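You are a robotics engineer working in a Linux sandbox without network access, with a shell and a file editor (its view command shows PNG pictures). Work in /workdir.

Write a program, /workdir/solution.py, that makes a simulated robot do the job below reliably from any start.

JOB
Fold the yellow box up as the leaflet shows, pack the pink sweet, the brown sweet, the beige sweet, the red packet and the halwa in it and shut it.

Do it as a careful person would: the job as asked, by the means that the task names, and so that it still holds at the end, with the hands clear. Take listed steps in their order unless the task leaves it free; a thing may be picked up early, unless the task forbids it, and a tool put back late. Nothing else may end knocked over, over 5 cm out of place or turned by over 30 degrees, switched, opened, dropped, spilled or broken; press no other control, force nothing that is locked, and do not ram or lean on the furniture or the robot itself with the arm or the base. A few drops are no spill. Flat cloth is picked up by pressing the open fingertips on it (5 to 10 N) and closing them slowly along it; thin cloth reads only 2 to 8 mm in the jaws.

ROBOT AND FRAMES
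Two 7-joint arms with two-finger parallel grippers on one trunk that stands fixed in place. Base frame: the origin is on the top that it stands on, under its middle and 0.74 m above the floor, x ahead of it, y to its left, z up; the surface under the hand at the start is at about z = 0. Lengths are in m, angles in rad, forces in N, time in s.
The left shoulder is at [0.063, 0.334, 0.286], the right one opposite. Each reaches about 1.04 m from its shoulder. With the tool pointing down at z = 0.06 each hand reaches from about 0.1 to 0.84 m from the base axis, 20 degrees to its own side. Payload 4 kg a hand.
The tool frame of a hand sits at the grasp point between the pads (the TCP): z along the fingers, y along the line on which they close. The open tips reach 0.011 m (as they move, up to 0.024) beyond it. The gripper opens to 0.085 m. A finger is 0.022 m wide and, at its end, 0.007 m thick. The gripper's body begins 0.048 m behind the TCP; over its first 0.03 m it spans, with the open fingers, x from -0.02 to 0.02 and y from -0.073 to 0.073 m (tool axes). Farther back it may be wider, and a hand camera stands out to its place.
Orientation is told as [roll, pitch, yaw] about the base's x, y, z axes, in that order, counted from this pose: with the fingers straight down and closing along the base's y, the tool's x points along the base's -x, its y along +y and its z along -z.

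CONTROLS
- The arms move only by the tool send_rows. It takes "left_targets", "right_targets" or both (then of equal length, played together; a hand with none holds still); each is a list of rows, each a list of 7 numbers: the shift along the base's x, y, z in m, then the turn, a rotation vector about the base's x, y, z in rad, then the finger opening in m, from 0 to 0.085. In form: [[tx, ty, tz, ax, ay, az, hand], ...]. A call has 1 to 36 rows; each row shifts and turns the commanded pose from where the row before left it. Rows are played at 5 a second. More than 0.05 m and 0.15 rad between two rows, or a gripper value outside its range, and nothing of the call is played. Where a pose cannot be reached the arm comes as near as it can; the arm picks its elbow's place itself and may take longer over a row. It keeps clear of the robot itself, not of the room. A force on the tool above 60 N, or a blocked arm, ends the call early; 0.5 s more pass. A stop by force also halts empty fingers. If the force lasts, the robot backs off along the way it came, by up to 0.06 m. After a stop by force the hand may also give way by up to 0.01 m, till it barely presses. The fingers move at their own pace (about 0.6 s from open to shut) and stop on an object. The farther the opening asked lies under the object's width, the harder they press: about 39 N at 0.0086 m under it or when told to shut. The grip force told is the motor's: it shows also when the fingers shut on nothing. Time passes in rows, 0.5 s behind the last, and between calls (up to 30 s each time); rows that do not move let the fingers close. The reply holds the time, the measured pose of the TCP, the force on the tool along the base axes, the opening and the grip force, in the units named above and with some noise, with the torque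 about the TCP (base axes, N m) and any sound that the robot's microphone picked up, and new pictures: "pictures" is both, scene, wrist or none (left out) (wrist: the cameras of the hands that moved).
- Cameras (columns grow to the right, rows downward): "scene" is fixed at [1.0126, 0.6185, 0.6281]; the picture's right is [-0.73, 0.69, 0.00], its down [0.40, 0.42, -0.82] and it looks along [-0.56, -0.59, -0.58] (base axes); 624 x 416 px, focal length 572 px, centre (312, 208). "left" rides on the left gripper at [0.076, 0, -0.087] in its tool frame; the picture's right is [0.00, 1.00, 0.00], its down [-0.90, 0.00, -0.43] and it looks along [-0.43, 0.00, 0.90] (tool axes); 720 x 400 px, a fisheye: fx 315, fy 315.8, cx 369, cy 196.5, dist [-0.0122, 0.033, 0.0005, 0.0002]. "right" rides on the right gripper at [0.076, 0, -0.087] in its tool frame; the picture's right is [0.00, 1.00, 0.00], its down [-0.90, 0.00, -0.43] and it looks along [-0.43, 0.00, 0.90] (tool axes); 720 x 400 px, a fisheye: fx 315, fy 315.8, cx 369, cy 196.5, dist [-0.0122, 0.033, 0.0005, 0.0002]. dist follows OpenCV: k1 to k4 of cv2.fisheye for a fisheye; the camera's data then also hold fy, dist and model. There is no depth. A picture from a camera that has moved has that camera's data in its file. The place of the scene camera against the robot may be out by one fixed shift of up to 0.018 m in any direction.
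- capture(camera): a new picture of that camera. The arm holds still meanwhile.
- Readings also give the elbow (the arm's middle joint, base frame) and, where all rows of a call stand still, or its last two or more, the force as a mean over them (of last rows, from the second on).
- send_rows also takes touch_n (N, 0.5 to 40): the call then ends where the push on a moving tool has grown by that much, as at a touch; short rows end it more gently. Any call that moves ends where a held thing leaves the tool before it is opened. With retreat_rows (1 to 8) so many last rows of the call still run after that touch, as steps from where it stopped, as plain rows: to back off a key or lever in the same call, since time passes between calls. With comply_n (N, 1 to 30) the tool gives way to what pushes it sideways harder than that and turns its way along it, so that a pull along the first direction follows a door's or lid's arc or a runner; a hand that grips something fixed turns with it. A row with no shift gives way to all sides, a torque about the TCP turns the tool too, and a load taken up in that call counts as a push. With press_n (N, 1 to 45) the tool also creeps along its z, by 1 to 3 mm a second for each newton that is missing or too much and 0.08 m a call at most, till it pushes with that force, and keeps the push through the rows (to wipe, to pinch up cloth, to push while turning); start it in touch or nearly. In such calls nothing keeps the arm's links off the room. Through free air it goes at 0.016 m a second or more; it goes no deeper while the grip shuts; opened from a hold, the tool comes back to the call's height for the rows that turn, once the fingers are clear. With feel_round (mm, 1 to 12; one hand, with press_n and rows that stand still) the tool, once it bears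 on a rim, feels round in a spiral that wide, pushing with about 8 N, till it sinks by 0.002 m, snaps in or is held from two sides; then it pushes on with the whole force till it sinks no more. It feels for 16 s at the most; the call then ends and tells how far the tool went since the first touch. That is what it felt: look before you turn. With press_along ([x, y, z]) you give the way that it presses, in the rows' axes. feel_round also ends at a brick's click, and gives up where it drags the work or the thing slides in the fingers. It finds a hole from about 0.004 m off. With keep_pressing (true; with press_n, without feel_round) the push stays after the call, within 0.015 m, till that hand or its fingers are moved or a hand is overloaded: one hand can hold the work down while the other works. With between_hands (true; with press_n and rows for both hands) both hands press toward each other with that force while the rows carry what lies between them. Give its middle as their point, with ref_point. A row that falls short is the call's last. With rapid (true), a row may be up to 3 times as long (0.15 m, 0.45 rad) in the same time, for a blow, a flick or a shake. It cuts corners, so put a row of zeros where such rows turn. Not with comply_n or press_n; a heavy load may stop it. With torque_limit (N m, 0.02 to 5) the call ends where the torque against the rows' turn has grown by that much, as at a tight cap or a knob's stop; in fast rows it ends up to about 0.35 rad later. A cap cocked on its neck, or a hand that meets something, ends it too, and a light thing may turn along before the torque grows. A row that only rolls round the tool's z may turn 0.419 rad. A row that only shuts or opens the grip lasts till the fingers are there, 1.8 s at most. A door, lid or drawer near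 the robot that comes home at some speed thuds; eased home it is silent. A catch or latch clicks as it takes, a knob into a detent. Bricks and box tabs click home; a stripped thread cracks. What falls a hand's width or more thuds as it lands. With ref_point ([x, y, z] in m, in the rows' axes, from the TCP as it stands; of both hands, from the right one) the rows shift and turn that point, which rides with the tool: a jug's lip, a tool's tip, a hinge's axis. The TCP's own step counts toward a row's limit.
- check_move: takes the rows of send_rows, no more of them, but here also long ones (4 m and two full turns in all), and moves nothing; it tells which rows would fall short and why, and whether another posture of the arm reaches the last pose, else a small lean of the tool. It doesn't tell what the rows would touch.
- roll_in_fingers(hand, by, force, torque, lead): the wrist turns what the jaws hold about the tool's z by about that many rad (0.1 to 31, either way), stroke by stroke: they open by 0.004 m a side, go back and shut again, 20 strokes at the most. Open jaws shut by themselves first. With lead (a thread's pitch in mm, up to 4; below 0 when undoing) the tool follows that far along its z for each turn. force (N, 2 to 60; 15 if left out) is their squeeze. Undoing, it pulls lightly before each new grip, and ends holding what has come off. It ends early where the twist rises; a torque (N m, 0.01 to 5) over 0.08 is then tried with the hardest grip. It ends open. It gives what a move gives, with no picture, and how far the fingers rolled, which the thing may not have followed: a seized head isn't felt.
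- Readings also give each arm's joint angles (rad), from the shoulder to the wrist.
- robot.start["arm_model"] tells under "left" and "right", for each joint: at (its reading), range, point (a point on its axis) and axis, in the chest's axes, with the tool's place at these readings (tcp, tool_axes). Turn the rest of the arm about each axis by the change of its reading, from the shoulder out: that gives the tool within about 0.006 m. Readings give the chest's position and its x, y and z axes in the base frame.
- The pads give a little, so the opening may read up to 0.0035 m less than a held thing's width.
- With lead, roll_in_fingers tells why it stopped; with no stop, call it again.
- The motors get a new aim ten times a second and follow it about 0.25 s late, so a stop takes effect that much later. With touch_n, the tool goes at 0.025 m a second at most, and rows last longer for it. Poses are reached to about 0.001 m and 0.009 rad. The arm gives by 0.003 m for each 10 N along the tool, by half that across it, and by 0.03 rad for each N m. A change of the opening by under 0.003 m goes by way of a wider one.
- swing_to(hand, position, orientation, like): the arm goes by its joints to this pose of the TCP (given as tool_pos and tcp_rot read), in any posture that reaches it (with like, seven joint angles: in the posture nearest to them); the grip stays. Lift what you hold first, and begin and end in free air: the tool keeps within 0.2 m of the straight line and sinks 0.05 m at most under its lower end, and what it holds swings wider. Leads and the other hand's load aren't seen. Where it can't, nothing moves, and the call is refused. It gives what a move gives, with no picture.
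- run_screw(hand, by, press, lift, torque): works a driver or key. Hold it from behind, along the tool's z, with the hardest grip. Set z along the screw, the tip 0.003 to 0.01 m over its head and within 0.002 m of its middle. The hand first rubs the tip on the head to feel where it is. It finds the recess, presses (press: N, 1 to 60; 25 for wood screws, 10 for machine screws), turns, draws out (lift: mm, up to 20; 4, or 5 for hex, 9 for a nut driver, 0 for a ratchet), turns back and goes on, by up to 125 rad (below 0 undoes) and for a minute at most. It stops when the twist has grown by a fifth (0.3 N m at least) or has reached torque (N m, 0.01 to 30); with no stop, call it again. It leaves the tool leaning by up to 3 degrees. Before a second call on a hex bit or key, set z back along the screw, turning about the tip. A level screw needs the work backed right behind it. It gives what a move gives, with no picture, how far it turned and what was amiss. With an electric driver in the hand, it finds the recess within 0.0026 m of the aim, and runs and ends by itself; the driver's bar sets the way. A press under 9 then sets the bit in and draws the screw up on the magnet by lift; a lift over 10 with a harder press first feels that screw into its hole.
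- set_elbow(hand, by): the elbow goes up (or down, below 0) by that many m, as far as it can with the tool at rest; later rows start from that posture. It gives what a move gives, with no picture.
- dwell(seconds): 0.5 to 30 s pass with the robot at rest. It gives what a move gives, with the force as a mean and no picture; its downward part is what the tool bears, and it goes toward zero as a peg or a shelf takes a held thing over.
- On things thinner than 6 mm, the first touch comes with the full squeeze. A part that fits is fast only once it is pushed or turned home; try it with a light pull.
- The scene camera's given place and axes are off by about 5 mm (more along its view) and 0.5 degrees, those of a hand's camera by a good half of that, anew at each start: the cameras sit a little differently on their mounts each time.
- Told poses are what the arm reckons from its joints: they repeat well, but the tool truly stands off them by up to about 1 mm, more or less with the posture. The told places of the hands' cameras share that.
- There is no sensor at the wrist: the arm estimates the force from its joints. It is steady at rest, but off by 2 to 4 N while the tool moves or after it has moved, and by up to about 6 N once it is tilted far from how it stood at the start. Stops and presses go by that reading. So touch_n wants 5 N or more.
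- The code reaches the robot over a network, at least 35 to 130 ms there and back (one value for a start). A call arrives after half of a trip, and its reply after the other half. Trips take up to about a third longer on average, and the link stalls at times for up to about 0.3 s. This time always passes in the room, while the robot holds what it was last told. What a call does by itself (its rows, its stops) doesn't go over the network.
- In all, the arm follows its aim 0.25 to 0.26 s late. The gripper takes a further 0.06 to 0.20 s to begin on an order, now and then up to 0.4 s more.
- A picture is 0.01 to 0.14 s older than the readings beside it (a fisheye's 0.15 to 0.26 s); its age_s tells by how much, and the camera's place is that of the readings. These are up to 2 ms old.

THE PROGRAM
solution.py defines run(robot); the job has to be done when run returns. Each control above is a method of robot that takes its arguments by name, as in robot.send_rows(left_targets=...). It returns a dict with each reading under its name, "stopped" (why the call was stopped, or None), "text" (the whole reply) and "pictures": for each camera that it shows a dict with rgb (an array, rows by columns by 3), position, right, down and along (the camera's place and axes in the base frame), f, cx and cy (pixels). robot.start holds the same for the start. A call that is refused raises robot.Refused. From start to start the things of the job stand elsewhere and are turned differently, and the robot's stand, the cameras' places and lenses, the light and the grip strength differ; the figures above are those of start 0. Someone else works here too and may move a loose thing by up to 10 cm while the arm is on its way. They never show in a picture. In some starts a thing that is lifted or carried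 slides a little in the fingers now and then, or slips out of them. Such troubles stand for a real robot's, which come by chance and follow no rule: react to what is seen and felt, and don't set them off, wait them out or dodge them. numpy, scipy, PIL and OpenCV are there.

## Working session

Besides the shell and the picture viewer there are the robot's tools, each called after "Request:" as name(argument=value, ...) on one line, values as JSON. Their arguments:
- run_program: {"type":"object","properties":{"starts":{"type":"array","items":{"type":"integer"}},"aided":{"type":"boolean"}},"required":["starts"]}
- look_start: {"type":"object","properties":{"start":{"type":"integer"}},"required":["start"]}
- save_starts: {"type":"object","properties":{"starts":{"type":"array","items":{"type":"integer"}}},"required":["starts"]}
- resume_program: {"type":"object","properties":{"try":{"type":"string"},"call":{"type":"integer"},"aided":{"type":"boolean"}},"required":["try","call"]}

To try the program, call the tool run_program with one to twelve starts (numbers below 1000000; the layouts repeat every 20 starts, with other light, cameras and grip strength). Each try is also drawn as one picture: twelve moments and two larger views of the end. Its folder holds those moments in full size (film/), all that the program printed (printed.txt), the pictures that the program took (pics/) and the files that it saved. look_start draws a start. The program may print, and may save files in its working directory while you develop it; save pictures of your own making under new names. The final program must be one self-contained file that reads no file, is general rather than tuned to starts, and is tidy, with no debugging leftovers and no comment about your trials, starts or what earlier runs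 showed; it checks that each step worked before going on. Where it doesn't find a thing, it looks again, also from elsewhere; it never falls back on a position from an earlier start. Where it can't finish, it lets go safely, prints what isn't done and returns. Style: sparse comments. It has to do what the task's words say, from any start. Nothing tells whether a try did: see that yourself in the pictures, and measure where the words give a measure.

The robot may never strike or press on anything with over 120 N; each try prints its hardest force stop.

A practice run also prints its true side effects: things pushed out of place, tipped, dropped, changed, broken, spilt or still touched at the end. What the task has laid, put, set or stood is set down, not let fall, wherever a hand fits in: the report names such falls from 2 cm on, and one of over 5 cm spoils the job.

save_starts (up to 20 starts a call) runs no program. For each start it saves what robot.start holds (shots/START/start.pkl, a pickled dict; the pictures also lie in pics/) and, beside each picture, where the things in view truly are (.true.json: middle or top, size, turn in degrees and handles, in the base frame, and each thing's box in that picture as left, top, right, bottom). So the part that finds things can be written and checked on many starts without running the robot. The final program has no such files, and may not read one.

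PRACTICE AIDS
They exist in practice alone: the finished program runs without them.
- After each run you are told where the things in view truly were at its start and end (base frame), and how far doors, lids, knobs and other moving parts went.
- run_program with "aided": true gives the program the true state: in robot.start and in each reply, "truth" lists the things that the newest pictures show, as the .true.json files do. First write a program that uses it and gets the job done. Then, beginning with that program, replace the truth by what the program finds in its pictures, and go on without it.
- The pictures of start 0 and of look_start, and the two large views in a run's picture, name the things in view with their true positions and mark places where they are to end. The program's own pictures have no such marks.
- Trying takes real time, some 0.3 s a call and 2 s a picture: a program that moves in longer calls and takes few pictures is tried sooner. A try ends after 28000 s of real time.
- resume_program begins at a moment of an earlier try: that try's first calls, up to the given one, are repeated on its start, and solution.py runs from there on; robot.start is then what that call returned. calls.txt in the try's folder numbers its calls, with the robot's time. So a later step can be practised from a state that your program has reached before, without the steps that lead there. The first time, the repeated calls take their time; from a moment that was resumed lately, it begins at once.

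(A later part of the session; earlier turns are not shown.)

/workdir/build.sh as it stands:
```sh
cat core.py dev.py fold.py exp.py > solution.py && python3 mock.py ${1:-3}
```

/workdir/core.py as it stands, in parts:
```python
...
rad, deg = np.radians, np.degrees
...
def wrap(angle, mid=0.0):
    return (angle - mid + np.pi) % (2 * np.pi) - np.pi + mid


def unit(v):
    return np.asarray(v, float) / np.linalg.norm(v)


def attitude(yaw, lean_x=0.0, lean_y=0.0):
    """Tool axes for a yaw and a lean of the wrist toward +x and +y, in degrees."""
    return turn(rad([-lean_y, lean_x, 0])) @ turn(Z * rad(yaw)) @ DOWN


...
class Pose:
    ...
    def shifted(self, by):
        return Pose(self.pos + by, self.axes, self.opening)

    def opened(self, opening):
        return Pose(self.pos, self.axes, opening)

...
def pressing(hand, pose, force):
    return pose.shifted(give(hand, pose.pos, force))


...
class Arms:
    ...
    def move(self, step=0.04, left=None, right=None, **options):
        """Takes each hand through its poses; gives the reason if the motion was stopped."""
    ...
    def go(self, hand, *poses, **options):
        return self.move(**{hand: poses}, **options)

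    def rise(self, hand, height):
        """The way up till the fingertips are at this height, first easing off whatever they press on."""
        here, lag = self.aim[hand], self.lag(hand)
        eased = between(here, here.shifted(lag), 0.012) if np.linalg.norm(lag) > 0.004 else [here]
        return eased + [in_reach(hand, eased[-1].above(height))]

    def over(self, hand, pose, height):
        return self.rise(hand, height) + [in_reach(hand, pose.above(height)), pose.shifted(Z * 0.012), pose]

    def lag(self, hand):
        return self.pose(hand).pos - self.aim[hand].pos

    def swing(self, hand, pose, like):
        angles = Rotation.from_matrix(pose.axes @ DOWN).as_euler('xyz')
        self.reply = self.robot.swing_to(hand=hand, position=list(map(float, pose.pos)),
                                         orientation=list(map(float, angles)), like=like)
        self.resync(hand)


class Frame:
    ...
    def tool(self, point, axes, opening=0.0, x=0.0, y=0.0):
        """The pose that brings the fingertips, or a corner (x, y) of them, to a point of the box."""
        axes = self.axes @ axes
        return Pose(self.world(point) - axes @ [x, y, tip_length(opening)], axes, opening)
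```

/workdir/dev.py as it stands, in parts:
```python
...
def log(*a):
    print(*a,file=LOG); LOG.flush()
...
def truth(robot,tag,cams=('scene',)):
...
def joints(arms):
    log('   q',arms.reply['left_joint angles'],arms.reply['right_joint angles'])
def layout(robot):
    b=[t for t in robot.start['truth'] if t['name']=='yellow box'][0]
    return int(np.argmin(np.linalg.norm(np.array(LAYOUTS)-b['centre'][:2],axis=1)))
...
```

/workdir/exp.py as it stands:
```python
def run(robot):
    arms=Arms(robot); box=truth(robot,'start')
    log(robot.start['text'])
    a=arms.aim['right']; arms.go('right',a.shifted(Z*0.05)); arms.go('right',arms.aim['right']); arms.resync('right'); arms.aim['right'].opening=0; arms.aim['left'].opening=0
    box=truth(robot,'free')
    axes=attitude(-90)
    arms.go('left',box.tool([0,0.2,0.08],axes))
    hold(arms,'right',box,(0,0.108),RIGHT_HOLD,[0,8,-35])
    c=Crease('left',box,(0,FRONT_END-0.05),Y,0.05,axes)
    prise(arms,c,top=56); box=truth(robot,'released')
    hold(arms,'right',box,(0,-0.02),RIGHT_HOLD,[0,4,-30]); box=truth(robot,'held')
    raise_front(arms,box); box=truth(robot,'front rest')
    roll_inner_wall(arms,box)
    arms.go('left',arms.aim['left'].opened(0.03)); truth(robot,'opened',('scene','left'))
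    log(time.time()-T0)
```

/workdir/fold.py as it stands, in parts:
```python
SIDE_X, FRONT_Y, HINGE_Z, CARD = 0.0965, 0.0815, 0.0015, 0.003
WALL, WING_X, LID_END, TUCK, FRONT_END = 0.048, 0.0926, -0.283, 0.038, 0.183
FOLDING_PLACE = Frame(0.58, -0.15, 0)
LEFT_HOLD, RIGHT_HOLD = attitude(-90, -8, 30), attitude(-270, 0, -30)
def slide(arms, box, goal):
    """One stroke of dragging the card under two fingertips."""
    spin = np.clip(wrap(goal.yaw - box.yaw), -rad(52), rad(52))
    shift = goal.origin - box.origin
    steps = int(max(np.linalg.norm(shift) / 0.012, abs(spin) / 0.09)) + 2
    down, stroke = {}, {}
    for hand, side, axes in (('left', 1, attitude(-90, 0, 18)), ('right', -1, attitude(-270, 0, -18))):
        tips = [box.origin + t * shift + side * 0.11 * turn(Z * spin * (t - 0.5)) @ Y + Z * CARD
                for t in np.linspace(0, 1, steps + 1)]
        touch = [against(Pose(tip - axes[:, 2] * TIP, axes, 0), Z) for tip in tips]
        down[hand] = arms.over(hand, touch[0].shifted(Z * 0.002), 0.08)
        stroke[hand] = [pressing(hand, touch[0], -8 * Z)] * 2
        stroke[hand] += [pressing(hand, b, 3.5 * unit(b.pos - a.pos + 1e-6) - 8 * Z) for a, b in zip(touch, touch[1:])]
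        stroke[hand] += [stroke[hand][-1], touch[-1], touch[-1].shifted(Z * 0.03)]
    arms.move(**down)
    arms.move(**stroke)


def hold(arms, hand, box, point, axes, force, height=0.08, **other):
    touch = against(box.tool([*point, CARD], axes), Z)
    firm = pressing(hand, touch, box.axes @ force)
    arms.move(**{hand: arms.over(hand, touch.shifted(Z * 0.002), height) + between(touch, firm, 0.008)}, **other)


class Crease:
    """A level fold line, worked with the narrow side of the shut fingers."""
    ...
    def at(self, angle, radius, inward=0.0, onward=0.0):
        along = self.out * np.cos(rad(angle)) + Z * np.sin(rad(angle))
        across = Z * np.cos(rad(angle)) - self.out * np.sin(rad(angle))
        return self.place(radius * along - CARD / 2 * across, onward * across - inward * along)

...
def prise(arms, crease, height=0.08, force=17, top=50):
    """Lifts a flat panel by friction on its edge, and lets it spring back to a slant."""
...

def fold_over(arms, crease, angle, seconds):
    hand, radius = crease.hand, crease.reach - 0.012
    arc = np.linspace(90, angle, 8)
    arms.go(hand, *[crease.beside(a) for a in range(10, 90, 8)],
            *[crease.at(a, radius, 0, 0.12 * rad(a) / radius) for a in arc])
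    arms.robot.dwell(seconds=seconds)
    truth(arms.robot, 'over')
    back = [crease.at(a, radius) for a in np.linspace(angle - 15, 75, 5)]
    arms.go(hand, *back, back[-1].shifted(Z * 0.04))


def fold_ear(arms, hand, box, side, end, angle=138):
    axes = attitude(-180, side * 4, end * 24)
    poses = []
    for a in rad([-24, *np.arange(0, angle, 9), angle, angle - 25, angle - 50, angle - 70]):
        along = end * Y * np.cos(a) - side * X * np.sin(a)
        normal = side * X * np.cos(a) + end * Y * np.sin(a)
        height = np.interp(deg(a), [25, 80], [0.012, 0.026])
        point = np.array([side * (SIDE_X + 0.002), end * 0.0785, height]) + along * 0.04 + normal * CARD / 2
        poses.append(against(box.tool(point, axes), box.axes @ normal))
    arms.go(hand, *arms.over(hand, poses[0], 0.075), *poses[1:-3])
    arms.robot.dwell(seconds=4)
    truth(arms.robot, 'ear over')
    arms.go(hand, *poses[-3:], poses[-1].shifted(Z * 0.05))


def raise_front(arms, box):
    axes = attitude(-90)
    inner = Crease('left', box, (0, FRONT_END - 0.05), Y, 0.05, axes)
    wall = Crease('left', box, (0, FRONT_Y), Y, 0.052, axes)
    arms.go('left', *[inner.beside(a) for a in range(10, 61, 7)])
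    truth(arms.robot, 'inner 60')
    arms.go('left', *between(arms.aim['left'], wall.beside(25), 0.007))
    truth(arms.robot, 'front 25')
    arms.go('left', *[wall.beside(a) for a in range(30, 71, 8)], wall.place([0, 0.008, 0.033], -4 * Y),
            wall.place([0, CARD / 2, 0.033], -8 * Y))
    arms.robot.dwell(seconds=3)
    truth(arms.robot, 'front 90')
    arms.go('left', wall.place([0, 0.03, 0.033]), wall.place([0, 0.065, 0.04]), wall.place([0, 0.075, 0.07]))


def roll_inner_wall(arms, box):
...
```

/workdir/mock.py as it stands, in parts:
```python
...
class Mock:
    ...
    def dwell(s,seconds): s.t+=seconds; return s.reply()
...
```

```bash
cd /workdir; cut -c1-220 runs/011_start3/log.txt | tail -n 30
```

```text
  123.0 r tip[ -5 -34  45] e14/1 F[ 1 -2  0] w0.0 
  123.7 r tip[ -5 -34  45] e14/1 F[ 1 -2  0] w0.0 
# free [0.577, -0.144, 0.002] 180.0 0 bw=0 fw=0 iw=-0 lbe=75 lfe=76 ls=78 rbe=78 rs=78 wt=0
  125.1 l tip[  0 200  80] e1/0 F[ 2 -2  1] w0.0 
  128.3 r tip[ -1 109   8] e23/1 F[-1 -9 35] w0.0 
  131.4 l tip[  0 194   0] e14/1 F[ 1 18  8] w0.0 
  134.8 l tip[ -3 168  35] e4/0 F[2 6 2] w0.0 
# prised False [0.577, -0.144, 0.002] 180.0 0 fw=0 iw=49 lbe=75 lfe=76 ls=78 rbe=78 rfe=78 rs=78 wt=16
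  136.0 l tip[  0 202   3] e1/0 F[1 0 1] w0.0 
# released [0.578, -0.144, 0.002] 180.0 0 fw=0 iw=20 lbe=75 lfe=76 ls=78 rbe=78 rfe=78 rs=78 wt=2
  139.4 r tip[ -1 -20   8] e20/1 F[ 1 -6 31] w0.0 
# held [0.577, -0.144, 0.001] 180.0 0 bw=0 fw=0 iw=20 lbe=75 ls=78 rbe=78 rfe=78 rs=78 wt=2
  141.7 l tip[  0 170  33] e2/0 F[-1  5  1] w0.0 
# inner 60 [0.577, -0.144, 0.001] 180.0 0 bw=0 fw=6 iw=43 lbe=75 ls=78 rbe=78 rfe=78 rs=78 wt=13
  143.5 l tip[  0 149  12] e11/1 F[-1 14  4] w0.0 
# front 25 [0.577, -0.144, 0.001] 180.0 0 bw=0 fw=-0 iw=76 lbe=75 lfe=76 ls=78 rbe=78 rfe=78 wt=16
  145.7 l tip[-1 87 36] e1/0 F[0 3 4] w0.0 
# front 90 [0.577, -0.145, 0.001] 179.0 0 bw=0 fw=6 iw=127 lbe=75 lfe=76 ls=79 rbe=78 rfe=78 wt=13
  150.7 l tip[ -3 169  71] e1/0 F[ 1  0 -1] w0.0 
# front rest [0.577, -0.145, 0.001] 179.0 0 bw=0 fw=5 iw=68 lbe=75 ls=79 rbe=78 rfe=78 rs=78 wt=3
  154.3 l tip[  0 156  57] e0/1 F[0 1 1] w40.3 
  157.2 l tip[-1 63 47] e1/1 F[-1  2  0] w40.3 
# rolled 160 [0.577, -0.145, 0.001] 179.0 0 bw=0 fw=7 iw=73 lbe=75 lfe=76 ls=79 rbe=77 rfe=78 wt=5
  159.5 l tip[-1 64 26] e1/0 F[0 1 0] w33.8 
# rolled 215 [0.577, -0.145, 0.001] 179.0 0 bw=0 fw=7 iw=73 lbe=75 lfe=76 ls=79 rbe=77 rfe=78 wt=5
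  161.8 l tip[-1 83 16] e1/0 F[ 1 -2  0] w2.5 
# squeezed [0.577, -0.145, 0.001] 179.0 0 bw=0 fw=7 iw=73 lbe=75 lfe=76 ls=79 rbe=77 rfe=78 wt=5
  162.8 l tip[-1 83 18] e1/0 F[ 1 -2  0] w30.2 
# opened [0.577, -0.145, 0.001] 179.0 0 bw=0 fw=7 iw=73 lbe=75 lfe=76 ls=79 rbe=77 rfe=78 wt=5
471.2500321865082
```

View /workdir/runs/011_start3/film.png

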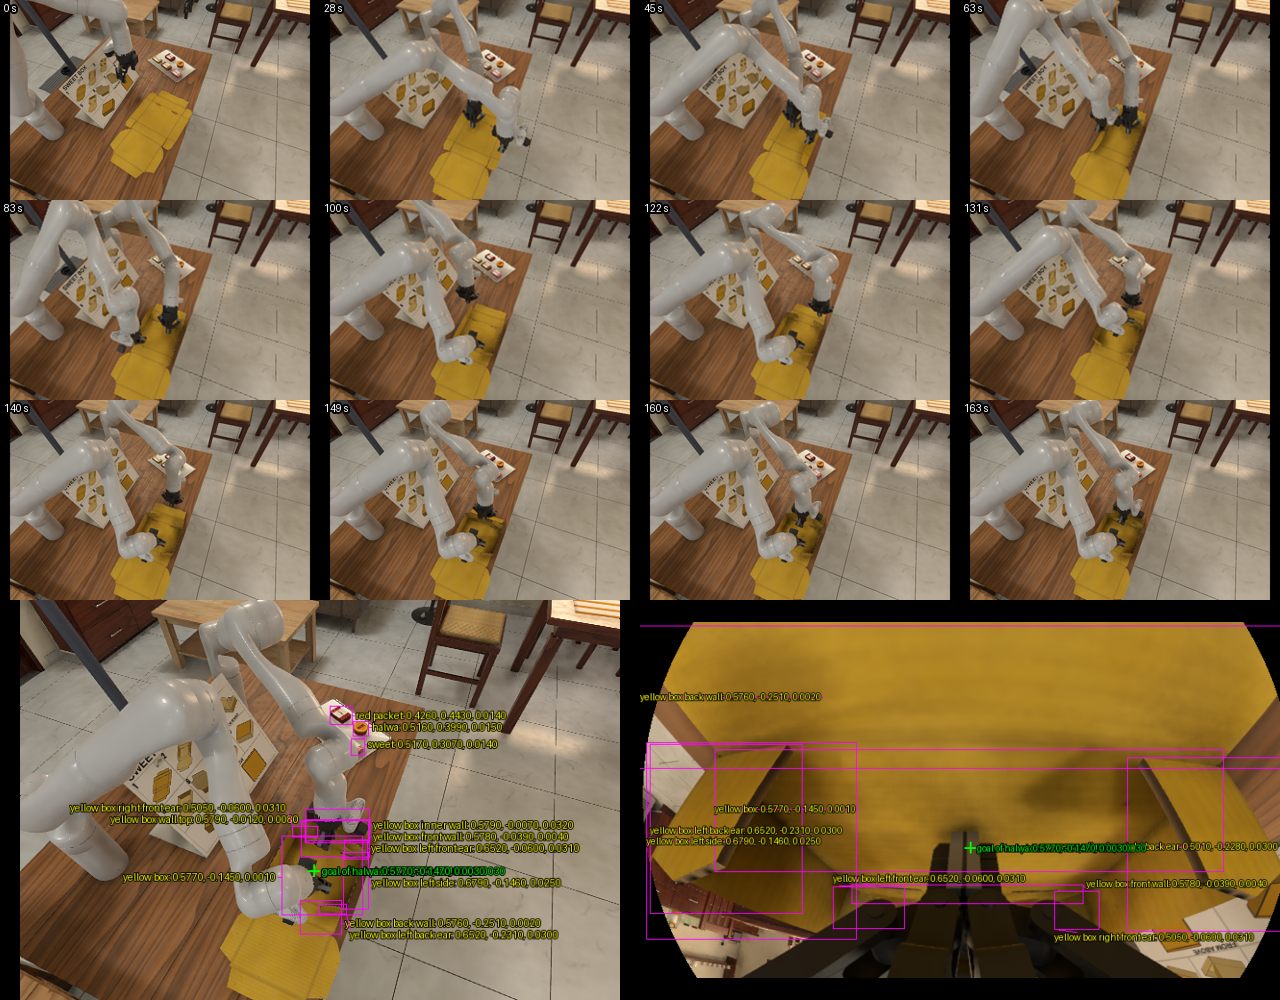

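```bash
cd /workdir
python3 - <<'E'
s=open('fold.py').read()
a=s.index("def raise_front")
s=s[:a]+'''def roll_front(arms, box):
    """One fingertip leads the inner wall up and over; the other comes down behind the front wall."""
    def lead(hinge_z, radius, angle, opening):
        point = [0, FRONT_Y + radius * np.cos(rad(angle)), hinge_z + radius * np.sin(rad(angle))]
        return box.tool(point, attitude(-180, 0, 35), opening, y=opening / 2 + 0.007)

    def straddle(z, lean, opening, force=0.0):
        pose = box.tool([0, FRONT_Y + CARD / 2, z], attitude(-180, 0, lean), opening, y=-opening / 2)
        return pressing('left', pose, -force * box.axes @ Y)

    arms.go('left', *arms.over('left', lead(0.0095, 0.112, 0, 0), 0.05), lead(0.0095, 0.1, 0, 0), lead(0.0095, 0.091, 1, 0),
            *[lead(HINGE_Z, np.interp(a, [10, 40], [0.089, 0.086]), a, np.interp(a, [45, 100], [0, 0.038])) for a in range(10, 41, 5)])
    truth(arms.robot, 'front 25')
    arms.go('left', *[lead(HINGE_Z, 0.086, a, np.interp(a, [45, 100], [0, 0.038])) for a in range(45, 108, 5)])
    truth(arms.robot, 'front 90')
    arms.robot.dwell(seconds=2)
    arms.go('left', *[lead(HINGE_Z + WALL, 0.041, a, 0.038) for a in (132, 140, 148)], straddle(0.041, 30, 0.038, 3))
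    truth(arms.robot, 'rolled 160')
    arms.go('left', straddle(0.036, 17, 0.038, 4), straddle(0.027, 0, 0.033, 3), step=0.004)
    truth(arms.robot, 'rolled 215')
    arms.go('left', *[straddle(z, 0, w) for z, w in ((0.023, 0.03), (0.02, 0.026), (0.018, 0.022), (0.016, 0.018))])
    truth(arms.robot, 'rolled 250')
    arms.go('left', *[straddle(0.016, 0, w) for w in (0.014, 0.01, 0.006, 0.002)])
    truth(arms.robot, 'squeezed')
'''
open('fold.py','w').write(s)
s=open('exp.py').read()
s=s.replace("c=Crease('left',box,(0,FRONT_END-0.05),Y,0.05,axes)","c=Crease('left',box,(0,FRONT_END-0.047),Y,0.047,axes)").replace("top=56","top=48")
s=s.replace("""    raise_front(arms,box); box=truth(robot,'front rest')
    roll_inner_wall(arms,box)
""","""    roll_front(arms,box)
""").replace("    log(robot.start['text'])\n","")
open('exp.py','w').write(s)
E
sh build.sh 3
```

```text
ok: t=45 calls=17 pics=13
```

Request:
resume_program(try="010_start3", call=57, aided=true)

```text
start 3: the program ran to its end; ended at 164 s after 29 calls; force stops 0; side effects: sweet box is still touched; sweet box inner is still touched; picture: runs/012_start3/film.png
truly, at the start (base frame, m): yellow box middle [0.54, -0.046, 0.002], turned 171.0 degrees; sweet middle [0.517, 0.307, 0.014], turned 154.0 degrees; yellow box inside top [0.54, -0.047, 0.003], turned 171.0 degrees; sweet middle [0.432, 0.348, 0.014], turned 154.0 degrees; sweet middle [0.347, 0.39, 0.013], turned 154.0 degrees; red packet middle [0.426, 0.443, 0.014], turned 154.0 degrees; halwa middle [0.516, 0.399, 0.015], turned 64.0 degrees; sweet box leaflet middle [0.196, -0.007, 0.133], turned 89.0 degrees; yellow box right side middle [0.421, -0.026, 0.002], turned to 0.0 degrees (shut 90.0, open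 0.0); yellow box right front ear middle [0.439, 0.08, 0.002], turned to -0.0 degrees (shut 90.0, open 0.0); yellow box right back ear middle [0.404, -0.13, 0.002], turned to 0.0 degrees (shut 90.0, open 0.0); yellow box front wall middle [0.558, 0.059, 0.002], turned to -0.0 degrees (shut 90.0, open 0.0); yellow box back wall middle [0.523, -0.15, 0.002], turned to -0.0 degrees (shut 90.0, open 0.0); yellow box wall top middle [0.562, 0.086, 0.002], turned to -0.0 degrees (shut 90.0, open 0.0); yellow box right lid wing middle [0.397, -0.234, 0.002], turned to 0.0 degrees (shut 90.0, open 0.0); sweet tray middle [0.453, 0.385, 0.005], turned 64.0 degrees
truly, at the end (base frame, m): yellow box middle [0.577, -0.144, 0.002], turned 180.0 degrees; sweet middle [0.517, 0.307, 0.014], turned 154.0 degrees; yellow box inside top [0.577, -0.146, 0.003], turned 180.0 degrees; sweet middle [0.432, 0.348, 0.014], turned 154.0 degrees; sweet middle [0.347, 0.39, 0.013], turned 154.0 degrees; red packet middle [0.426, 0.443, 0.014], turned 154.0 degrees; halwa middle [0.516, 0.399, 0.015], turned 64.0 degrees; yellow box wall top middle [0.578, -0.056, 0.052], turned to 20.3 degrees (shut 90.0, open 0.0); yellow box inner wall middle [0.577, -0.08, 0.059], turned to 69.5 degrees (shut 90.0, open 0.0); yellow box front wall middle [0.577, -0.059, 0.025], turned to 80.8 degrees (shut 90.0, open 0.0); yellow box left front ear middle [0.65, -0.065, 0.031], turned to 87.2 degrees (shut 90.0, open 0.0); yellow box right front ear middle [0.504, -0.064, 0.031], turned to 87.2 degrees (shut 90.0, open 0.0); yellow box back wall middle [0.576, -0.25, 0.002], turned to 0.1 degrees (shut 90.0, open 0.0); yellow box right back ear middle [0.501, -0.228, 0.03], turned to 77.4 degrees (shut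 90.0, open 0.0); yellow box left back ear middle [0.653, -0.23, 0.03], turned to 75.3 degrees (shut 90.0, open 0.0); yellow box right side middle [0.475, -0.144, 0.025], turned to 77.9 degrees (shut 90.0, open 0.0)
truly, parts that move: yellow box right side turns from 90 (shut) to 0 (open) degrees: 0 at the start, 0 to 78 on the way, 77.9 at the end; yellow box right front ear turns from 90 (shut) to 0 (open) degrees: -0 at the start, -0 to 109.8 on the way, 87.2 at the end; yellow box right back ear turns from 90 (shut) to 0 (open) degrees: 0 at the start, 0 to 77.5 on the way, 77.4 at the end; yellow box front wall turns from 90 (shut) to 0 (open) degrees: -0 at the start, -0 to 94.6 on the way, 80.8 at the end; yellow box back wall turns from 90 (shut) to 0 (open) degrees: -0 at the start, -0.4 to 0.2 on the way, 0.1 at the end; yellow box wall top turns from 90 (shut) to 0 (open) degrees: -0 at the start, -0 to 23.7 on the way, 20.3 at the end; yellow box right lid wing turns from 90 (shut) to 0 (open) degrees: 0 at the start, 0 to 0.2 on the way, 0.2 at the end; yellow box left front ear turns from 90 (shut) to 0 (open) degrees: 75.6 at the start, 75.6 to 109.8 on the way, 87.2 at the end
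```

```bash
cd /workdir; cut -c1-220 runs/012_start3/log.txt | tail -n 24
```

```text
  125.1 l tip[ -1 200  80] e1/0 F[ 2 -2  1] w0.0 
  128.3 r tip[ -1 107   8] e23/1 F[-1 -9 34] w0.0 
  131.4 l tip[  0 194   0] e14/1 F[ 2 18  7] w0.0 
  134.8 l tip[  0 181  33] e13/1 F[ 2 16  7] w0.0 
# prised True [0.577, -0.144, 0.002] 180.0 0 bw=-0 fw=0 iw=30 lbe=75 lfe=76 ls=78 lid=0 rbe=78 rfe=78 rlw=0 rs=78 wt=15
  136.0 l tip[  0 203   3] e1/0 F[1 0 1] w0.0 
# released [0.577, -0.144, 0.002] 180.0 0 bw=-0 fw=0 iw=16 lbe=75 lfe=76 ls=78 lid=0 rbe=78 rfe=78 rs=78 wt=1
  139.4 r tip[ -1 -21   8] e20/1 F[ 2 -5 31] w0.0 
# held [0.577, -0.144, 0.001] 180.0 0 bw=0 fw=0 iw=16 lbe=75 lfe=76 ls=78 lid=-0 rbe=78 rfe=78 rs=78 wt=1
  145.5 l tip[  0 155  52] e2/1 F[-2  4  1] w0.0 
# front 25 [0.577, -0.144, 0.001] 180.0 0 bw=0 fw=16 iw=38 lbe=75 lfe=76 ls=78 lid=-0 rbe=78 rfe=78 rs=78 wt=14
  148.7 l tip[ 0 79 71] e2/0 F[2 2 3] w38.5 
# front 90 [0.577, -0.144, 0.001] 180.0 0 bw=0 fw=88 iw=33 lbe=75 lfe=89 ls=75 lid=-0 rbe=78 rfe=89 rs=76 wt=12
  152.7 l tip[ 0 63 54] e3/0 F[0 3 6] w38.5 
# rolled 160 [0.577, -0.144, 0.001] 180.0 0 bw=0 fw=95 iw=48 lbe=75 lfe=108 ls=76 rbe=78 rfe=109 rs=76 wt=24
  154.7 l tip[ 3 63 42] e13/0 F[ 0  4 19] w46.1 
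# rolled 215 [0.577, -0.144, 0.001] 180.0 0 bw=0 fw=94 iw=59 lbe=75 lfe=110 ls=77 lid=-0 rbe=78 rfe=110 rs=77 wt=21
  156.1 l tip[ 2 66 30] e14/0 F[0 2 5] w47.5 stopped in row 4 (left hand): the held thing left the tool; the commanded pose is now the measured one
# rolled 250 [0.577, -0.144, 0.002] 180.0 0 bw=0 fw=93 iw=54 lbe=75 lfe=101 ls=77 lid=-0 rbe=77 rfe=101 rs=77 wt=20
  157.5 l tip[ 1 81 23] e2/1 F[2 0 6] w59.8 
# squeezed [0.577, -0.144, 0.002] 180.0 0 bw=0 fw=82 iw=71 lbe=75 lfe=87 ls=78 lid=-0 rbe=77 rfe=87 rs=78 wt=20
  163.6 l tip[ 2 78 25] e6/1 F[0 0 4] w51.8 
# opened [0.577, -0.144, 0.002] 180.0 0 bw=0 fw=81 iw=70 lbe=75 lfe=87 ls=78 lid=-0 rbe=77 rfe=87 rs=78 wt=20
123.68999743461609
```

```bash
cd /workdir; ls runs/012_start3/pics | tail -12; python3 - <<'E'
import cv2,glob,numpy as np
f=sorted(glob.glob('runs/012_start3/pics/*scene.png'))[-7:-1]
ims=[cv2.resize(cv2.imread(x)[130:290,270:470],None,fx=2.1,fy=2.1,interpolation=cv2.INTER_CUBIC) for x in f]
l=cv2.imread(sorted(glob.glob('runs/012_start3/pics/*left.png'))[-1])
top=np.vstack([np.hstack(ims[:3]),np.hstack(ims[3:])])
cv2.imwrite('v/a.png',np.vstack([top,np.pad(l,((0,0),(0,top.shape[1]-720),(0,0)))]))
E
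```

```text
098_scene.json
098_scene.png
100_scene.json
100_scene.png
102_scene.json
102_scene.png
104_scene.json
104_scene.png
106_scene.json
106_scene.png
107_left.json
107_left.png
```

View /workdir/v/a.png

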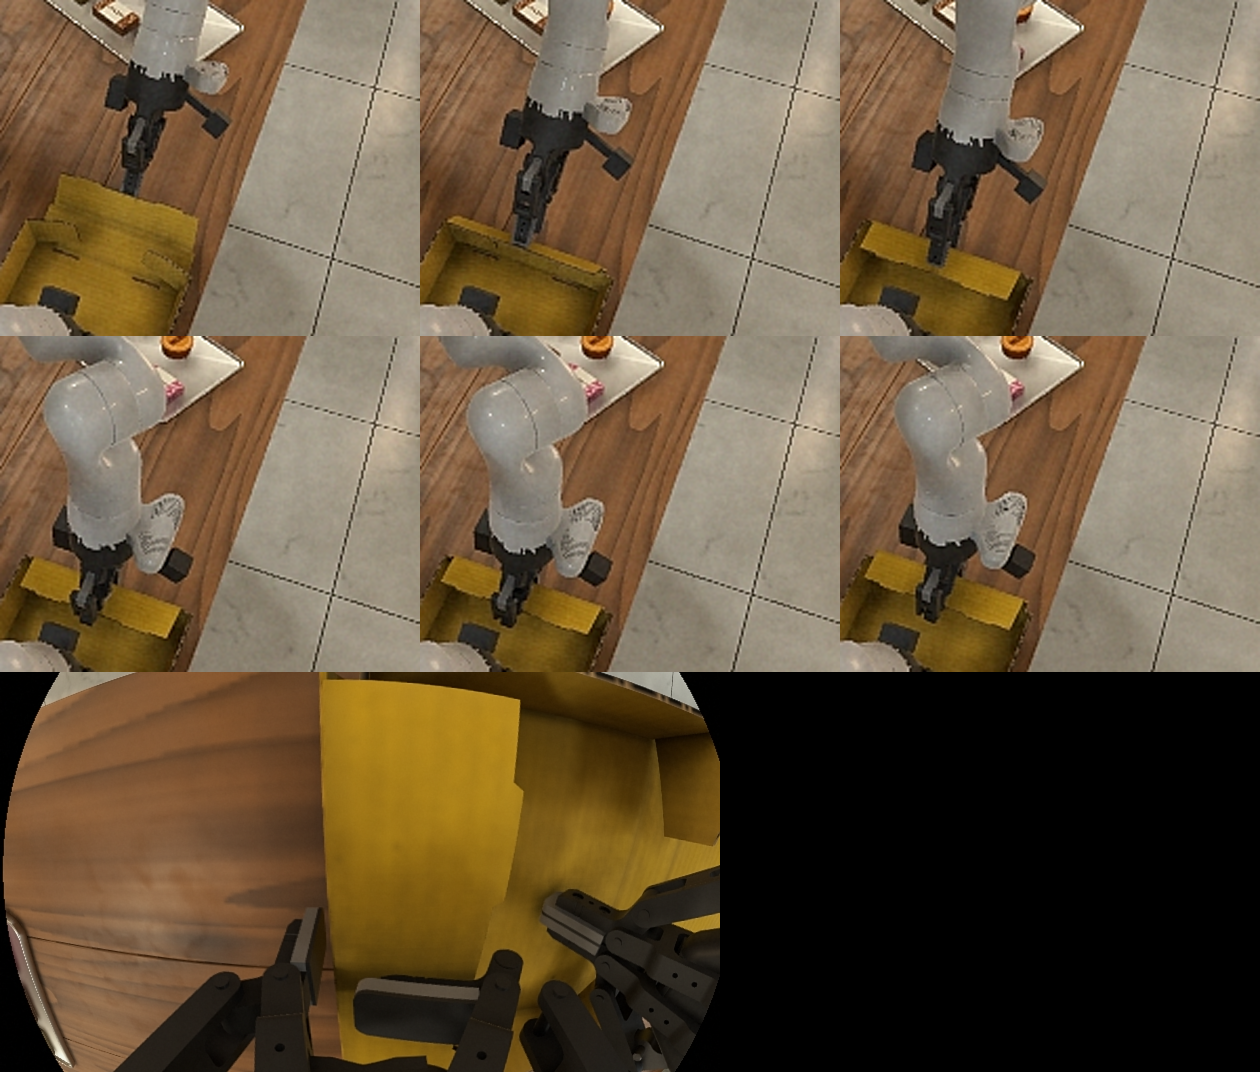

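```bash
cd /workdir
python3 - <<'E'
s=open('fold.py').read()
s=s.replace("""def fold_over(arms, crease, angle, seconds):""","""def fold_over(arms, crease, angle, force, seconds):""")
s=s.replace("crease.at(a, radius, 0, 0.12 * rad(a) / radius) for a in arc]","crease.at(a, radius, 0, np.interp(a, [angle - 15, angle], [7, force])) for a in arc]")
s=s.replace("for a in rad([-24, *np.arange(0, angle, 9)","for a in rad([-45, -30, -15, *np.arange(0, angle, 9)")
s=s.replace("""    spin = np.clip(wrap(goal.yaw - box.yaw), -rad(52), rad(52))
    shift = goal.origin - box.origin
""","""    spin = np.clip(1.5 * wrap(goal.yaw - box.yaw), -rad(64), rad(64))
    shift = 1.15 * (goal.origin - box.origin)
""")
s=s.replace("-8 * Z)] * 2","-14 * Z)] * 2").replace("3.5 * unit(b.pos - a.pos + 1e-6) - 8 * Z","6 * unit(b.pos - a.pos + 1e-6) - 14 * Z")
a=s.index("def roll_front")
s=s[:a]+'''def roll_front(arms, box):
    """One fingertip leads the inner wall up and over; the other comes down behind the front wall."""
    def lead(hinge_z, radius, angle, opening):
        point = [0, FRONT_Y + radius * np.cos(rad(angle)), hinge_z + radius * np.sin(rad(angle))]
        return box.tool(point, attitude(-180, 0, 35), opening, y=opening / 2 + 0.007)

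    def straddle(inner, outer, force):
        (y0, z0), (y1, z1) = np.array([inner, outer]) / 1000
        opening, lean = np.hypot(y1 - y0, z0 - z1), deg(np.arctan2(z0 - z1, y1 - y0))
        pose = box.tool([0, y0, z0], attitude(-180, 0, lean), opening, y=opening / 2)
        return pressing('left', pose, -force * Z)

    arms.go('left', *arms.over('left', lead(0.0095, 0.112, 0, 0), 0.05), lead(0.0095, 0.1, 0, 0), lead(0.0095, 0.091, 1, 0),
            *[lead(HINGE_Z, np.interp(a, [10, 40], [0.09, 0.087]), a, np.interp(a, [45, 100], [0, 0.042])) for a in range(10, 108, 5)])
    truth(arms.robot, 'front 90')
    arms.robot.dwell(seconds=2)
    arms.go('left', *[lead(HINGE_Z + WALL, 0.043, a, 0.042) for a in (132, 140, 148)], straddle((45, 64), (85, 38), 3))
    truth(arms.robot, 'rolled 160')
    arms.go('left', straddle((44, 53), (86, 30), 5), step=0.003)
    truth(arms.robot, 'rolled 180')
    arms.go('left', straddle((46, 42), (85, 26), 5), step=0.003)
    truth(arms.robot, 'rolled 200')
    if np.linalg.norm(arms.lag('left')) > 0.009: return
    arms.go('left', straddle((53, 29), (84, 25), 4), step=0.003)
    truth(arms.robot, 'rolled 225')
    if np.linalg.norm(arms.lag('left')) > 0.009: return
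    arms.go('left', straddle((58, 23), (84, 23), 2), straddle((62, 19), (84, 19), 0), straddle((66, 16), (84, 16), 0))
    truth(arms.robot, 'rolled 250')
    arms.go('left', *[straddle((78 - w, 16), (78 + w, 16), 0) for w in (7, 5, 3, 1)])
    truth(arms.robot, 'squeezed')
'''
open('fold.py','w').write(s)
E
cat > exp.py <<'E'
def run(robot):
    arms=Arms(robot); box=truth(robot,'start'); V={3:0,9:1,11:2}[layout(robot)]
    arms.swing('left',Pose([0.5,0.2,0.25],attitude(-90),0),[0.2,0.5,0,1.5,0,1.2,-1.2])
    arms.go('right',Pose([0.55,-0.2,0.2],attitude(-270),0)); joints(arms)
    for i in range(7):
        if np.linalg.norm(box.origin-FOLDING_PLACE.origin)<0.008 and abs(box.yaw)<rad(3): break
        slide(arms,box,FOLDING_PLACE); box=truth(robot,'slid')
    for side in (1,-1):
        axes=attitude(-180,-5 if side>0 else 0)
        hold(arms,'left',box,(-side*0.045,0.025),LEFT_HOLD,[side*8,0,-35],right=arms.rise('right',0.085)+[box.tool([side*0.15,-0.04,0.085],axes)])
        c=Crease('right',box,(side*SIDE_X,-0.005),side*X,WALL,axes)
        if prise(arms,c):
            box=c.box=truth(robot,'released')
            fold_over(arms,c,*[(146,13),(148,16),(152,18)][V],6)
        box=truth(robot,'rest')
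    for side in (-1,1):
        fold_ear(arms,'right',box,side,-1); box=truth(robot,'ear rest')
    arms.move(left=arms.rise('left',0.085)+[box.tool([-0.11,0.12,0.085],attitude(-180,0,24))],right=arms.rise('right',0.085)+[box.tool([0,-0.08,0.085],RIGHT_HOLD)])
    hold(arms,'right',box,(0,-0.03),RIGHT_HOLD,[0,0,-25])
    for side in (-1,1):
        fold_ear(arms,'left',box,side,1); box=truth(robot,'ear rest')
    axes=attitude(-90)
    arms.move(left=[box.tool([0,0.2,0.08],axes)],right=arms.rise('right',0.06)); joints(arms)
    hold(arms,'right',box,(0,0.108),RIGHT_HOLD,[0,8,-35])
    c=Crease('left',box,(0,FRONT_END-0.047),Y,0.047,axes)
    prise(arms,c,top=52); box=truth(robot,'released')
    hold(arms,'right',box,(0,-0.02),RIGHT_HOLD,[0,4,-30]); box=truth(robot,'held')
    roll_front(arms,box)
    arms.go('left',arms.aim['left'].opened(0.03),arms.aim['left'].opened(0.03).shifted(Z*0.07)); truth(robot,'opened',('scene','left'))
    log(time.time()-T0)
E
sed -i "s/    arms.go('left', \*\[straddle((78/    arms.go('left', *[straddle((78/" fold.py; sh build.sh 3
cat > lg.sh <<'E'
# compact log view: lg.sh run [from-pattern]
sed -n "/${2:-.}/,\$p" runs/$1/log.txt | sed -E 's/ (bw|lid|rlw|llw|lf|fw|iw|wt)=-?0\b//g; s/\[0\.([0-9]+), (-?)0\.([0-9]+), 0\.00[0-9]\]/.\1 \2.\3/; s/ +/ /g; s/ w0\.0//g' | cut -c1-${3:-170}
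E
```

```text
ok: t=173 calls=55 pics=32
```

Request:
run_program(starts=[3,9,11], aided=true)

```text
start 3: the program ran to its end; ended at 166 s after 76 calls; force stops 0; side effects: sweet box is still touched; sweet box inner is still touched; picture: runs/013_start3/film.png
truly, at the start (base frame, m): yellow box middle [0.54, -0.046, 0.002], turned 171.0 degrees; sweet middle [0.517, 0.307, 0.014], turned 154.0 degrees; yellow box inside top [0.54, -0.047, 0.003], turned 171.0 degrees; sweet middle [0.432, 0.348, 0.014], turned 154.0 degrees; sweet middle [0.347, 0.39, 0.013], turned 154.0 degrees; red packet middle [0.426, 0.443, 0.014], turned 154.0 degrees; halwa middle [0.516, 0.399, 0.015], turned 64.0 degrees; sweet box leaflet middle [0.196, -0.007, 0.133], turned 89.0 degrees; yellow box right side middle [0.421, -0.026, 0.002], turned to 0.0 degrees (shut 90.0, open 0.0); yellow box right front ear middle [0.439, 0.08, 0.002], turned to -0.0 degrees (shut 90.0, open 0.0); yellow box right back ear middle [0.404, -0.13, 0.002], turned to 0.0 degrees (shut 90.0, open 0.0); yellow box front wall middle [0.558, 0.059, 0.002], turned to -0.0 degrees (shut 90.0, open 0.0); yellow box back wall middle [0.523, -0.15, 0.002], turned to -0.0 degrees (shut 90.0, open 0.0); yellow box wall top middle [0.562, 0.086, 0.002], turned to -0.0 degrees (shut 90.0, open 0.0); yellow box right lid wing middle [0.397, -0.234, 0.002], turned to 0.0 degrees (shut 90.0, open 0.0); sweet tray middle [0.453, 0.385, 0.005], turned 64.0 degrees
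truly, at the end (base frame, m): yellow box middle [0.579, -0.151, 0.002], turned -180.0 degrees; sweet middle [0.517, 0.307, 0.014], turned 154.0 degrees; yellow box inside top [0.579, -0.153, 0.003], turned -180.0 degrees; sweet middle [0.347, 0.39, 0.013], turned 154.0 degrees; halwa middle [0.516, 0.399, 0.015], turned 64.0 degrees; yellow box inner wall middle [0.579, -0.065, 0.072], turned to 37.2 degrees (shut 90.0, open 0.0); yellow box wall top middle [0.579, -0.052, 0.05], turned to 19.1 degrees (shut 90.0, open 0.0); yellow box back wall middle [0.58, -0.257, 0.002], turned to 0.1 degrees (shut 90.0, open 0.0); yellow box left back ear middle [0.655, -0.236, 0.03], turned to 75.7 degrees (shut 90.0, open 0.0); yellow box right back ear middle [0.505, -0.236, 0.03], turned to 76.0 degrees (shut 90.0, open 0.0); yellow box front wall middle [0.579, -0.061, 0.024], turned to 68.3 degrees (shut 90.0, open 0.0); yellow box left side middle [0.68, -0.151, 0.025], turned to 79.9 degrees (shut 90.0, open 0.0); yellow box right side middle [0.479, -0.152, 0.025], turned to 80.0 degrees (shut 90.0, open 0.0); yellow box right front ear middle [0.507, -0.07, 0.03], turned to 84.5 degrees (shut 90.0, open 0.0); yellow box left front ear middle [0.651, -0.07, 0.03], turned to 84.4 degrees (shut 90.0, open 0.0); yellow box lid middle [0.58, -0.357, 0.002], turned to -0.2 degrees (shut 90.0, open 0.0)
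truly, parts that move: yellow box right side turns from 90 (shut) to 0 (open) degrees: 0 at the start, 0 to 146.8 on the way, 80 at the end; yellow box right front ear turns from 90 (shut) to 0 (open) degrees: -0 at the start, -28 to 134.3 on the way, 84.5 at the end; yellow box right back ear turns from 90 (shut) to 0 (open) degrees: 0 at the start, -28 to 133.3 on the way, 76 at the end; yellow box front wall turns from 90 (shut) to 0 (open) degrees: -0 at the start, -0 to 93.9 on the way, 68.3 at the end; yellow box back wall turns from 90 (shut) to 0 (open) degrees: -0 at the start, -0.1 to 0.2 on the way, 0.1 at the end; yellow box wall top turns from 90 (shut) to 0 (open) degrees: -0 at the start, -0 to 34.4 on the way, 19.1 at the end; yellow box right lid wing turns from 90 (shut) to 0 (open) degrees: 0 at the start, 0 to 0.5 on the way, 0.5 at the end; yellow box inner wall turns from 90 (shut) to 0 (open) degrees: -0 at the start, -0 to 61.1 on the way, 37.2 at the end

start 9: the program ran to its end; ended at 161 s after 73 calls; force stops 0; side effects: sweet box is still touched; sweet box inner is still touched; picture: runs/013_start9/film.png
truly, at the start (base frame, m): yellow box middle [0.543, -0.017, 0.002], turned -147.0 degrees; sweet middle [0.426, 0.342, 0.014], turned 73.0 degrees; yellow box inside top [0.544, -0.018, 0.003], turned -147.0 degrees; sweet middle [0.453, 0.432, 0.014], turned 73.0 degrees; sweet middle [0.481, 0.523, 0.013], turned 73.0 degrees; red packet middle [0.546, 0.453, 0.014], turned 73.0 degrees; halwa middle [0.516, 0.358, 0.015], turned -17.0 degrees; sweet box leaflet middle [0.221, 0.001, 0.133], turned 84.0 degrees; yellow box right front ear middle [0.383, 0.006, 0.002], turned to -0.0 degrees (shut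 90.0, open 0.0); yellow box wall top middle [0.47, 0.094, 0.002], turned to -0.0 degrees (shut 90.0, open 0.0); yellow box inner wall middle [0.455, 0.117, 0.002], turned to -0.0 degrees (shut 90.0, open 0.0); sweet tray middle [0.493, 0.417, 0.005], turned -17.0 degrees; yellow box front wall middle [0.485, 0.071, 0.002], turned to -0.0 degrees (shut 90.0, open 0.0); yellow box right side middle [0.442, -0.083, 0.002], turned to -0.0 degrees (shut 90.0, open 0.0); yellow box left front ear middle [0.584, 0.139, 0.002], turned to -0.0 degrees (shut 90.0, open 0.0); yellow box right back ear middle [0.5, -0.171, 0.002], turned to 0.0 degrees (shut 90.0, open 0.0)
truly, at the end (base frame, m): yellow box middle [0.582, -0.146, 0.002], turned -177.0 degrees; sweet middle [0.426, 0.342, 0.014], turned 73.0 degrees; yellow box inside top [0.582, -0.147, 0.003], turned -177.0 degrees; red packet middle [0.546, 0.453, 0.014], turned 73.0 degrees; halwa middle [0.516, 0.358, 0.015], turned -17.0 degrees; yellow box inner wall middle [0.577, -0.062, 0.065], turned to 52.7 degrees (shut 90.0, open 0.0); yellow box wall top middle [0.576, -0.043, 0.048], turned to 27.1 degrees (shut 90.0, open 0.0); yellow box back wall middle [0.588, -0.251, 0.002], turned to 0.0 degrees (shut 90.0, open 0.0); yellow box front wall middle [0.577, -0.053, 0.023], turned to 63.6 degrees (shut 90.0, open 0.0); yellow box left back ear middle [0.661, -0.225, 0.03], turned to 78.1 degrees (shut 90.0, open 0.0); yellow box right back ear middle [0.512, -0.235, 0.029], turned to 76.0 degrees (shut 90.0, open 0.0); yellow box right front ear middle [0.506, -0.069, 0.03], turned to 83.7 degrees (shut 90.0, open 0.0); yellow box left front ear middle [0.649, -0.06, 0.03], turned to 83.4 degrees (shut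 90.0, open 0.0); yellow box left side middle [0.682, -0.14, 0.025], turned to 80.5 degrees (shut 90.0, open 0.0); yellow box right side middle [0.482, -0.151, 0.025], turned to 81.0 degrees (shut 90.0, open 0.0); yellow box lid middle [0.594, -0.352, 0.002], turned to -0.0 degrees (shut 90.0, open 0.0)
truly, parts that move: yellow box right front ear turns from 90 (shut) to 0 (open) degrees: -0 at the start, -61.1 to 134.1 on the way, 83.7 at the end; yellow box wall top turns from 90 (shut) to 0 (open) degrees: -0 at the start, -0 to 37.6 on the way, 27.1 at the end; yellow box inner wall turns from 90 (shut) to 0 (open) degrees: -0 at the start, -0 to 61.6 on the way, 52.7 at the end; yellow box front wall turns from 90 (shut) to 0 (open) degrees: -0 at the start, -0 to 93.1 on the way, 63.6 at the end; yellow box right side turns from 90 (shut) to 0 (open) degrees: -0 at the start, -0 to 155.5 on the way, 81 at the end; yellow box left front ear turns from 90 (shut) to 0 (open) degrees: -0 at the start, -40.1 to 132.4 on the way, 83.4 at the end; yellow box right back ear turns from 90 (shut) to 0 (open) degrees: 0 at the start, -61.1 to 133 on the way, 76 at the end; yellow box left side turns from 90 (shut) to 0 (open) degrees: 0 at the start, 0 to 149.8 on the way, 80.5 at the end

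start 11: the program ran to its end; ended at 171 s after 76 calls; force stops 0; side effects: sweet box is still touched; picture: runs/013_start11/film.png
truly, at the start (base frame, m): yellow box middle [0.6, 0.009, 0.002], turned 149.0 degrees; sweet middle [0.296, 0.451, 0.014], turned -13.0 degrees; yellow box inside top [0.599, 0.007, 0.003], turned 149.0 degrees; sweet middle [0.389, 0.429, 0.014], turned -13.0 degrees; sweet middle [0.481, 0.408, 0.013], turned -13.0 degrees; red packet middle [0.416, 0.339, 0.014], turned -13.0 degrees; halwa middle [0.318, 0.361, 0.015], turned -103.0 degrees; sweet box leaflet middle [0.263, -0.007, 0.133], turned 78.0 degrees; sweet tray middle [0.376, 0.389, 0.005], turned -103.0 degrees; yellow box right back ear middle [0.442, -0.018, 0.002], turned to 0.0 degrees (shut 90.0, open 0.0); yellow box right side middle [0.497, 0.072, 0.002], turned to 0.0 degrees (shut 90.0, open 0.0); yellow box right lid wing middle [0.396, -0.112, 0.002], turned to 0.0 degrees (shut 90.0, open 0.0); yellow box right front ear middle [0.553, 0.163, 0.002], turned to -0.0 degrees (shut 90.0, open 0.0); yellow box back wall middle [0.545, -0.082, 0.002], turned to -0.0 degrees (shut 90.0, open 0.0); yellow box lid middle [0.492, -0.167, 0.002], turned to 0.0 degrees (shut 90.0, open 0.0); yellow box front wall middle [0.655, 0.099, 0.002], turned to -0.0 degrees (shut 90.0, open 0.0)
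truly, at the end (base frame, m): yellow box middle [0.581, -0.15, 0.002], turned -180.0 degrees; sweet middle [0.296, 0.451, 0.014], turned -13.0 degrees; yellow box inside top [0.581, -0.152, 0.003], turned -180.0 degrees; sweet middle [0.481, 0.408, 0.013], turned -13.0 degrees; halwa middle [0.318, 0.361, 0.015], turned -103.0 degrees; yellow box inner wall middle [0.581, -0.036, 0.064], turned to 39.0 degrees (shut 90.0, open 0.0); yellow box wall top middle [0.581, -0.032, 0.038], turned to 20.7 degrees (shut 90.0, open 0.0); yellow box back wall middle [0.581, -0.256, 0.002], turned to 0.0 degrees (shut 90.0, open 0.0); yellow box front wall middle [0.581, -0.051, 0.018], turned to 43.5 degrees (shut 90.0, open 0.0); yellow box right back ear middle [0.508, -0.233, 0.028], turned to 79.5 degrees (shut 90.0, open 0.0); yellow box left back ear middle [0.654, -0.233, 0.028], turned to 79.7 degrees (shut 90.0, open 0.0); yellow box left front ear middle [0.651, -0.067, 0.029], turned to 79.9 degrees (shut 90.0, open 0.0); yellow box right front ear middle [0.51, -0.067, 0.029], turned to 79.9 degrees (shut 90.0, open 0.0); yellow box right side middle [0.482, -0.15, 0.026], turned to 83.5 degrees (shut 90.0, open 0.0); yellow box left side middle [0.68, -0.15, 0.026], turned to 83.4 degrees (shut 90.0, open 0.0); yellow box lid middle [0.582, -0.356, 0.002], turned to -0.0 degrees (shut 90.0, open 0.0)
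truly, parts that move: yellow box right back ear turns from 90 (shut) to 0 (open) degrees: 0 at the start, -68.3 to 139.2 on the way, 79.5 at the end; yellow box right side turns from 90 (shut) to 0 (open) degrees: 0 at the start, 0 to 157.7 on the way, 83.5 at the end; yellow box right lid wing turns from 90 (shut) to 0 (open) degrees: 0 at the start, 0 to 0.4 on the way, 0.4 at the end; yellow box right front ear turns from 90 (shut) to 0 (open) degrees: -0 at the start, -68.3 to 134.8 on the way, 79.9 at the end; yellow box back wall turns from 90 (shut) to 0 (open) degrees: -0 at the start, -0.1 to 0.2 on the way, 0 at the end; yellow box lid turns from 90 (shut) to 0 (open) degrees: 0 at the start, 0 to 0.1 on the way, -0 at the end; yellow box front wall turns from 90 (shut) to 0 (open) degrees: -0 at the start, -0 to 92.2 on the way, 43.5 at the end; yellow box wall top turns from 90 (shut) to 0 (open) degrees: -0 at the start, -0 to 47.9 on the way, 20.7 at the end
```

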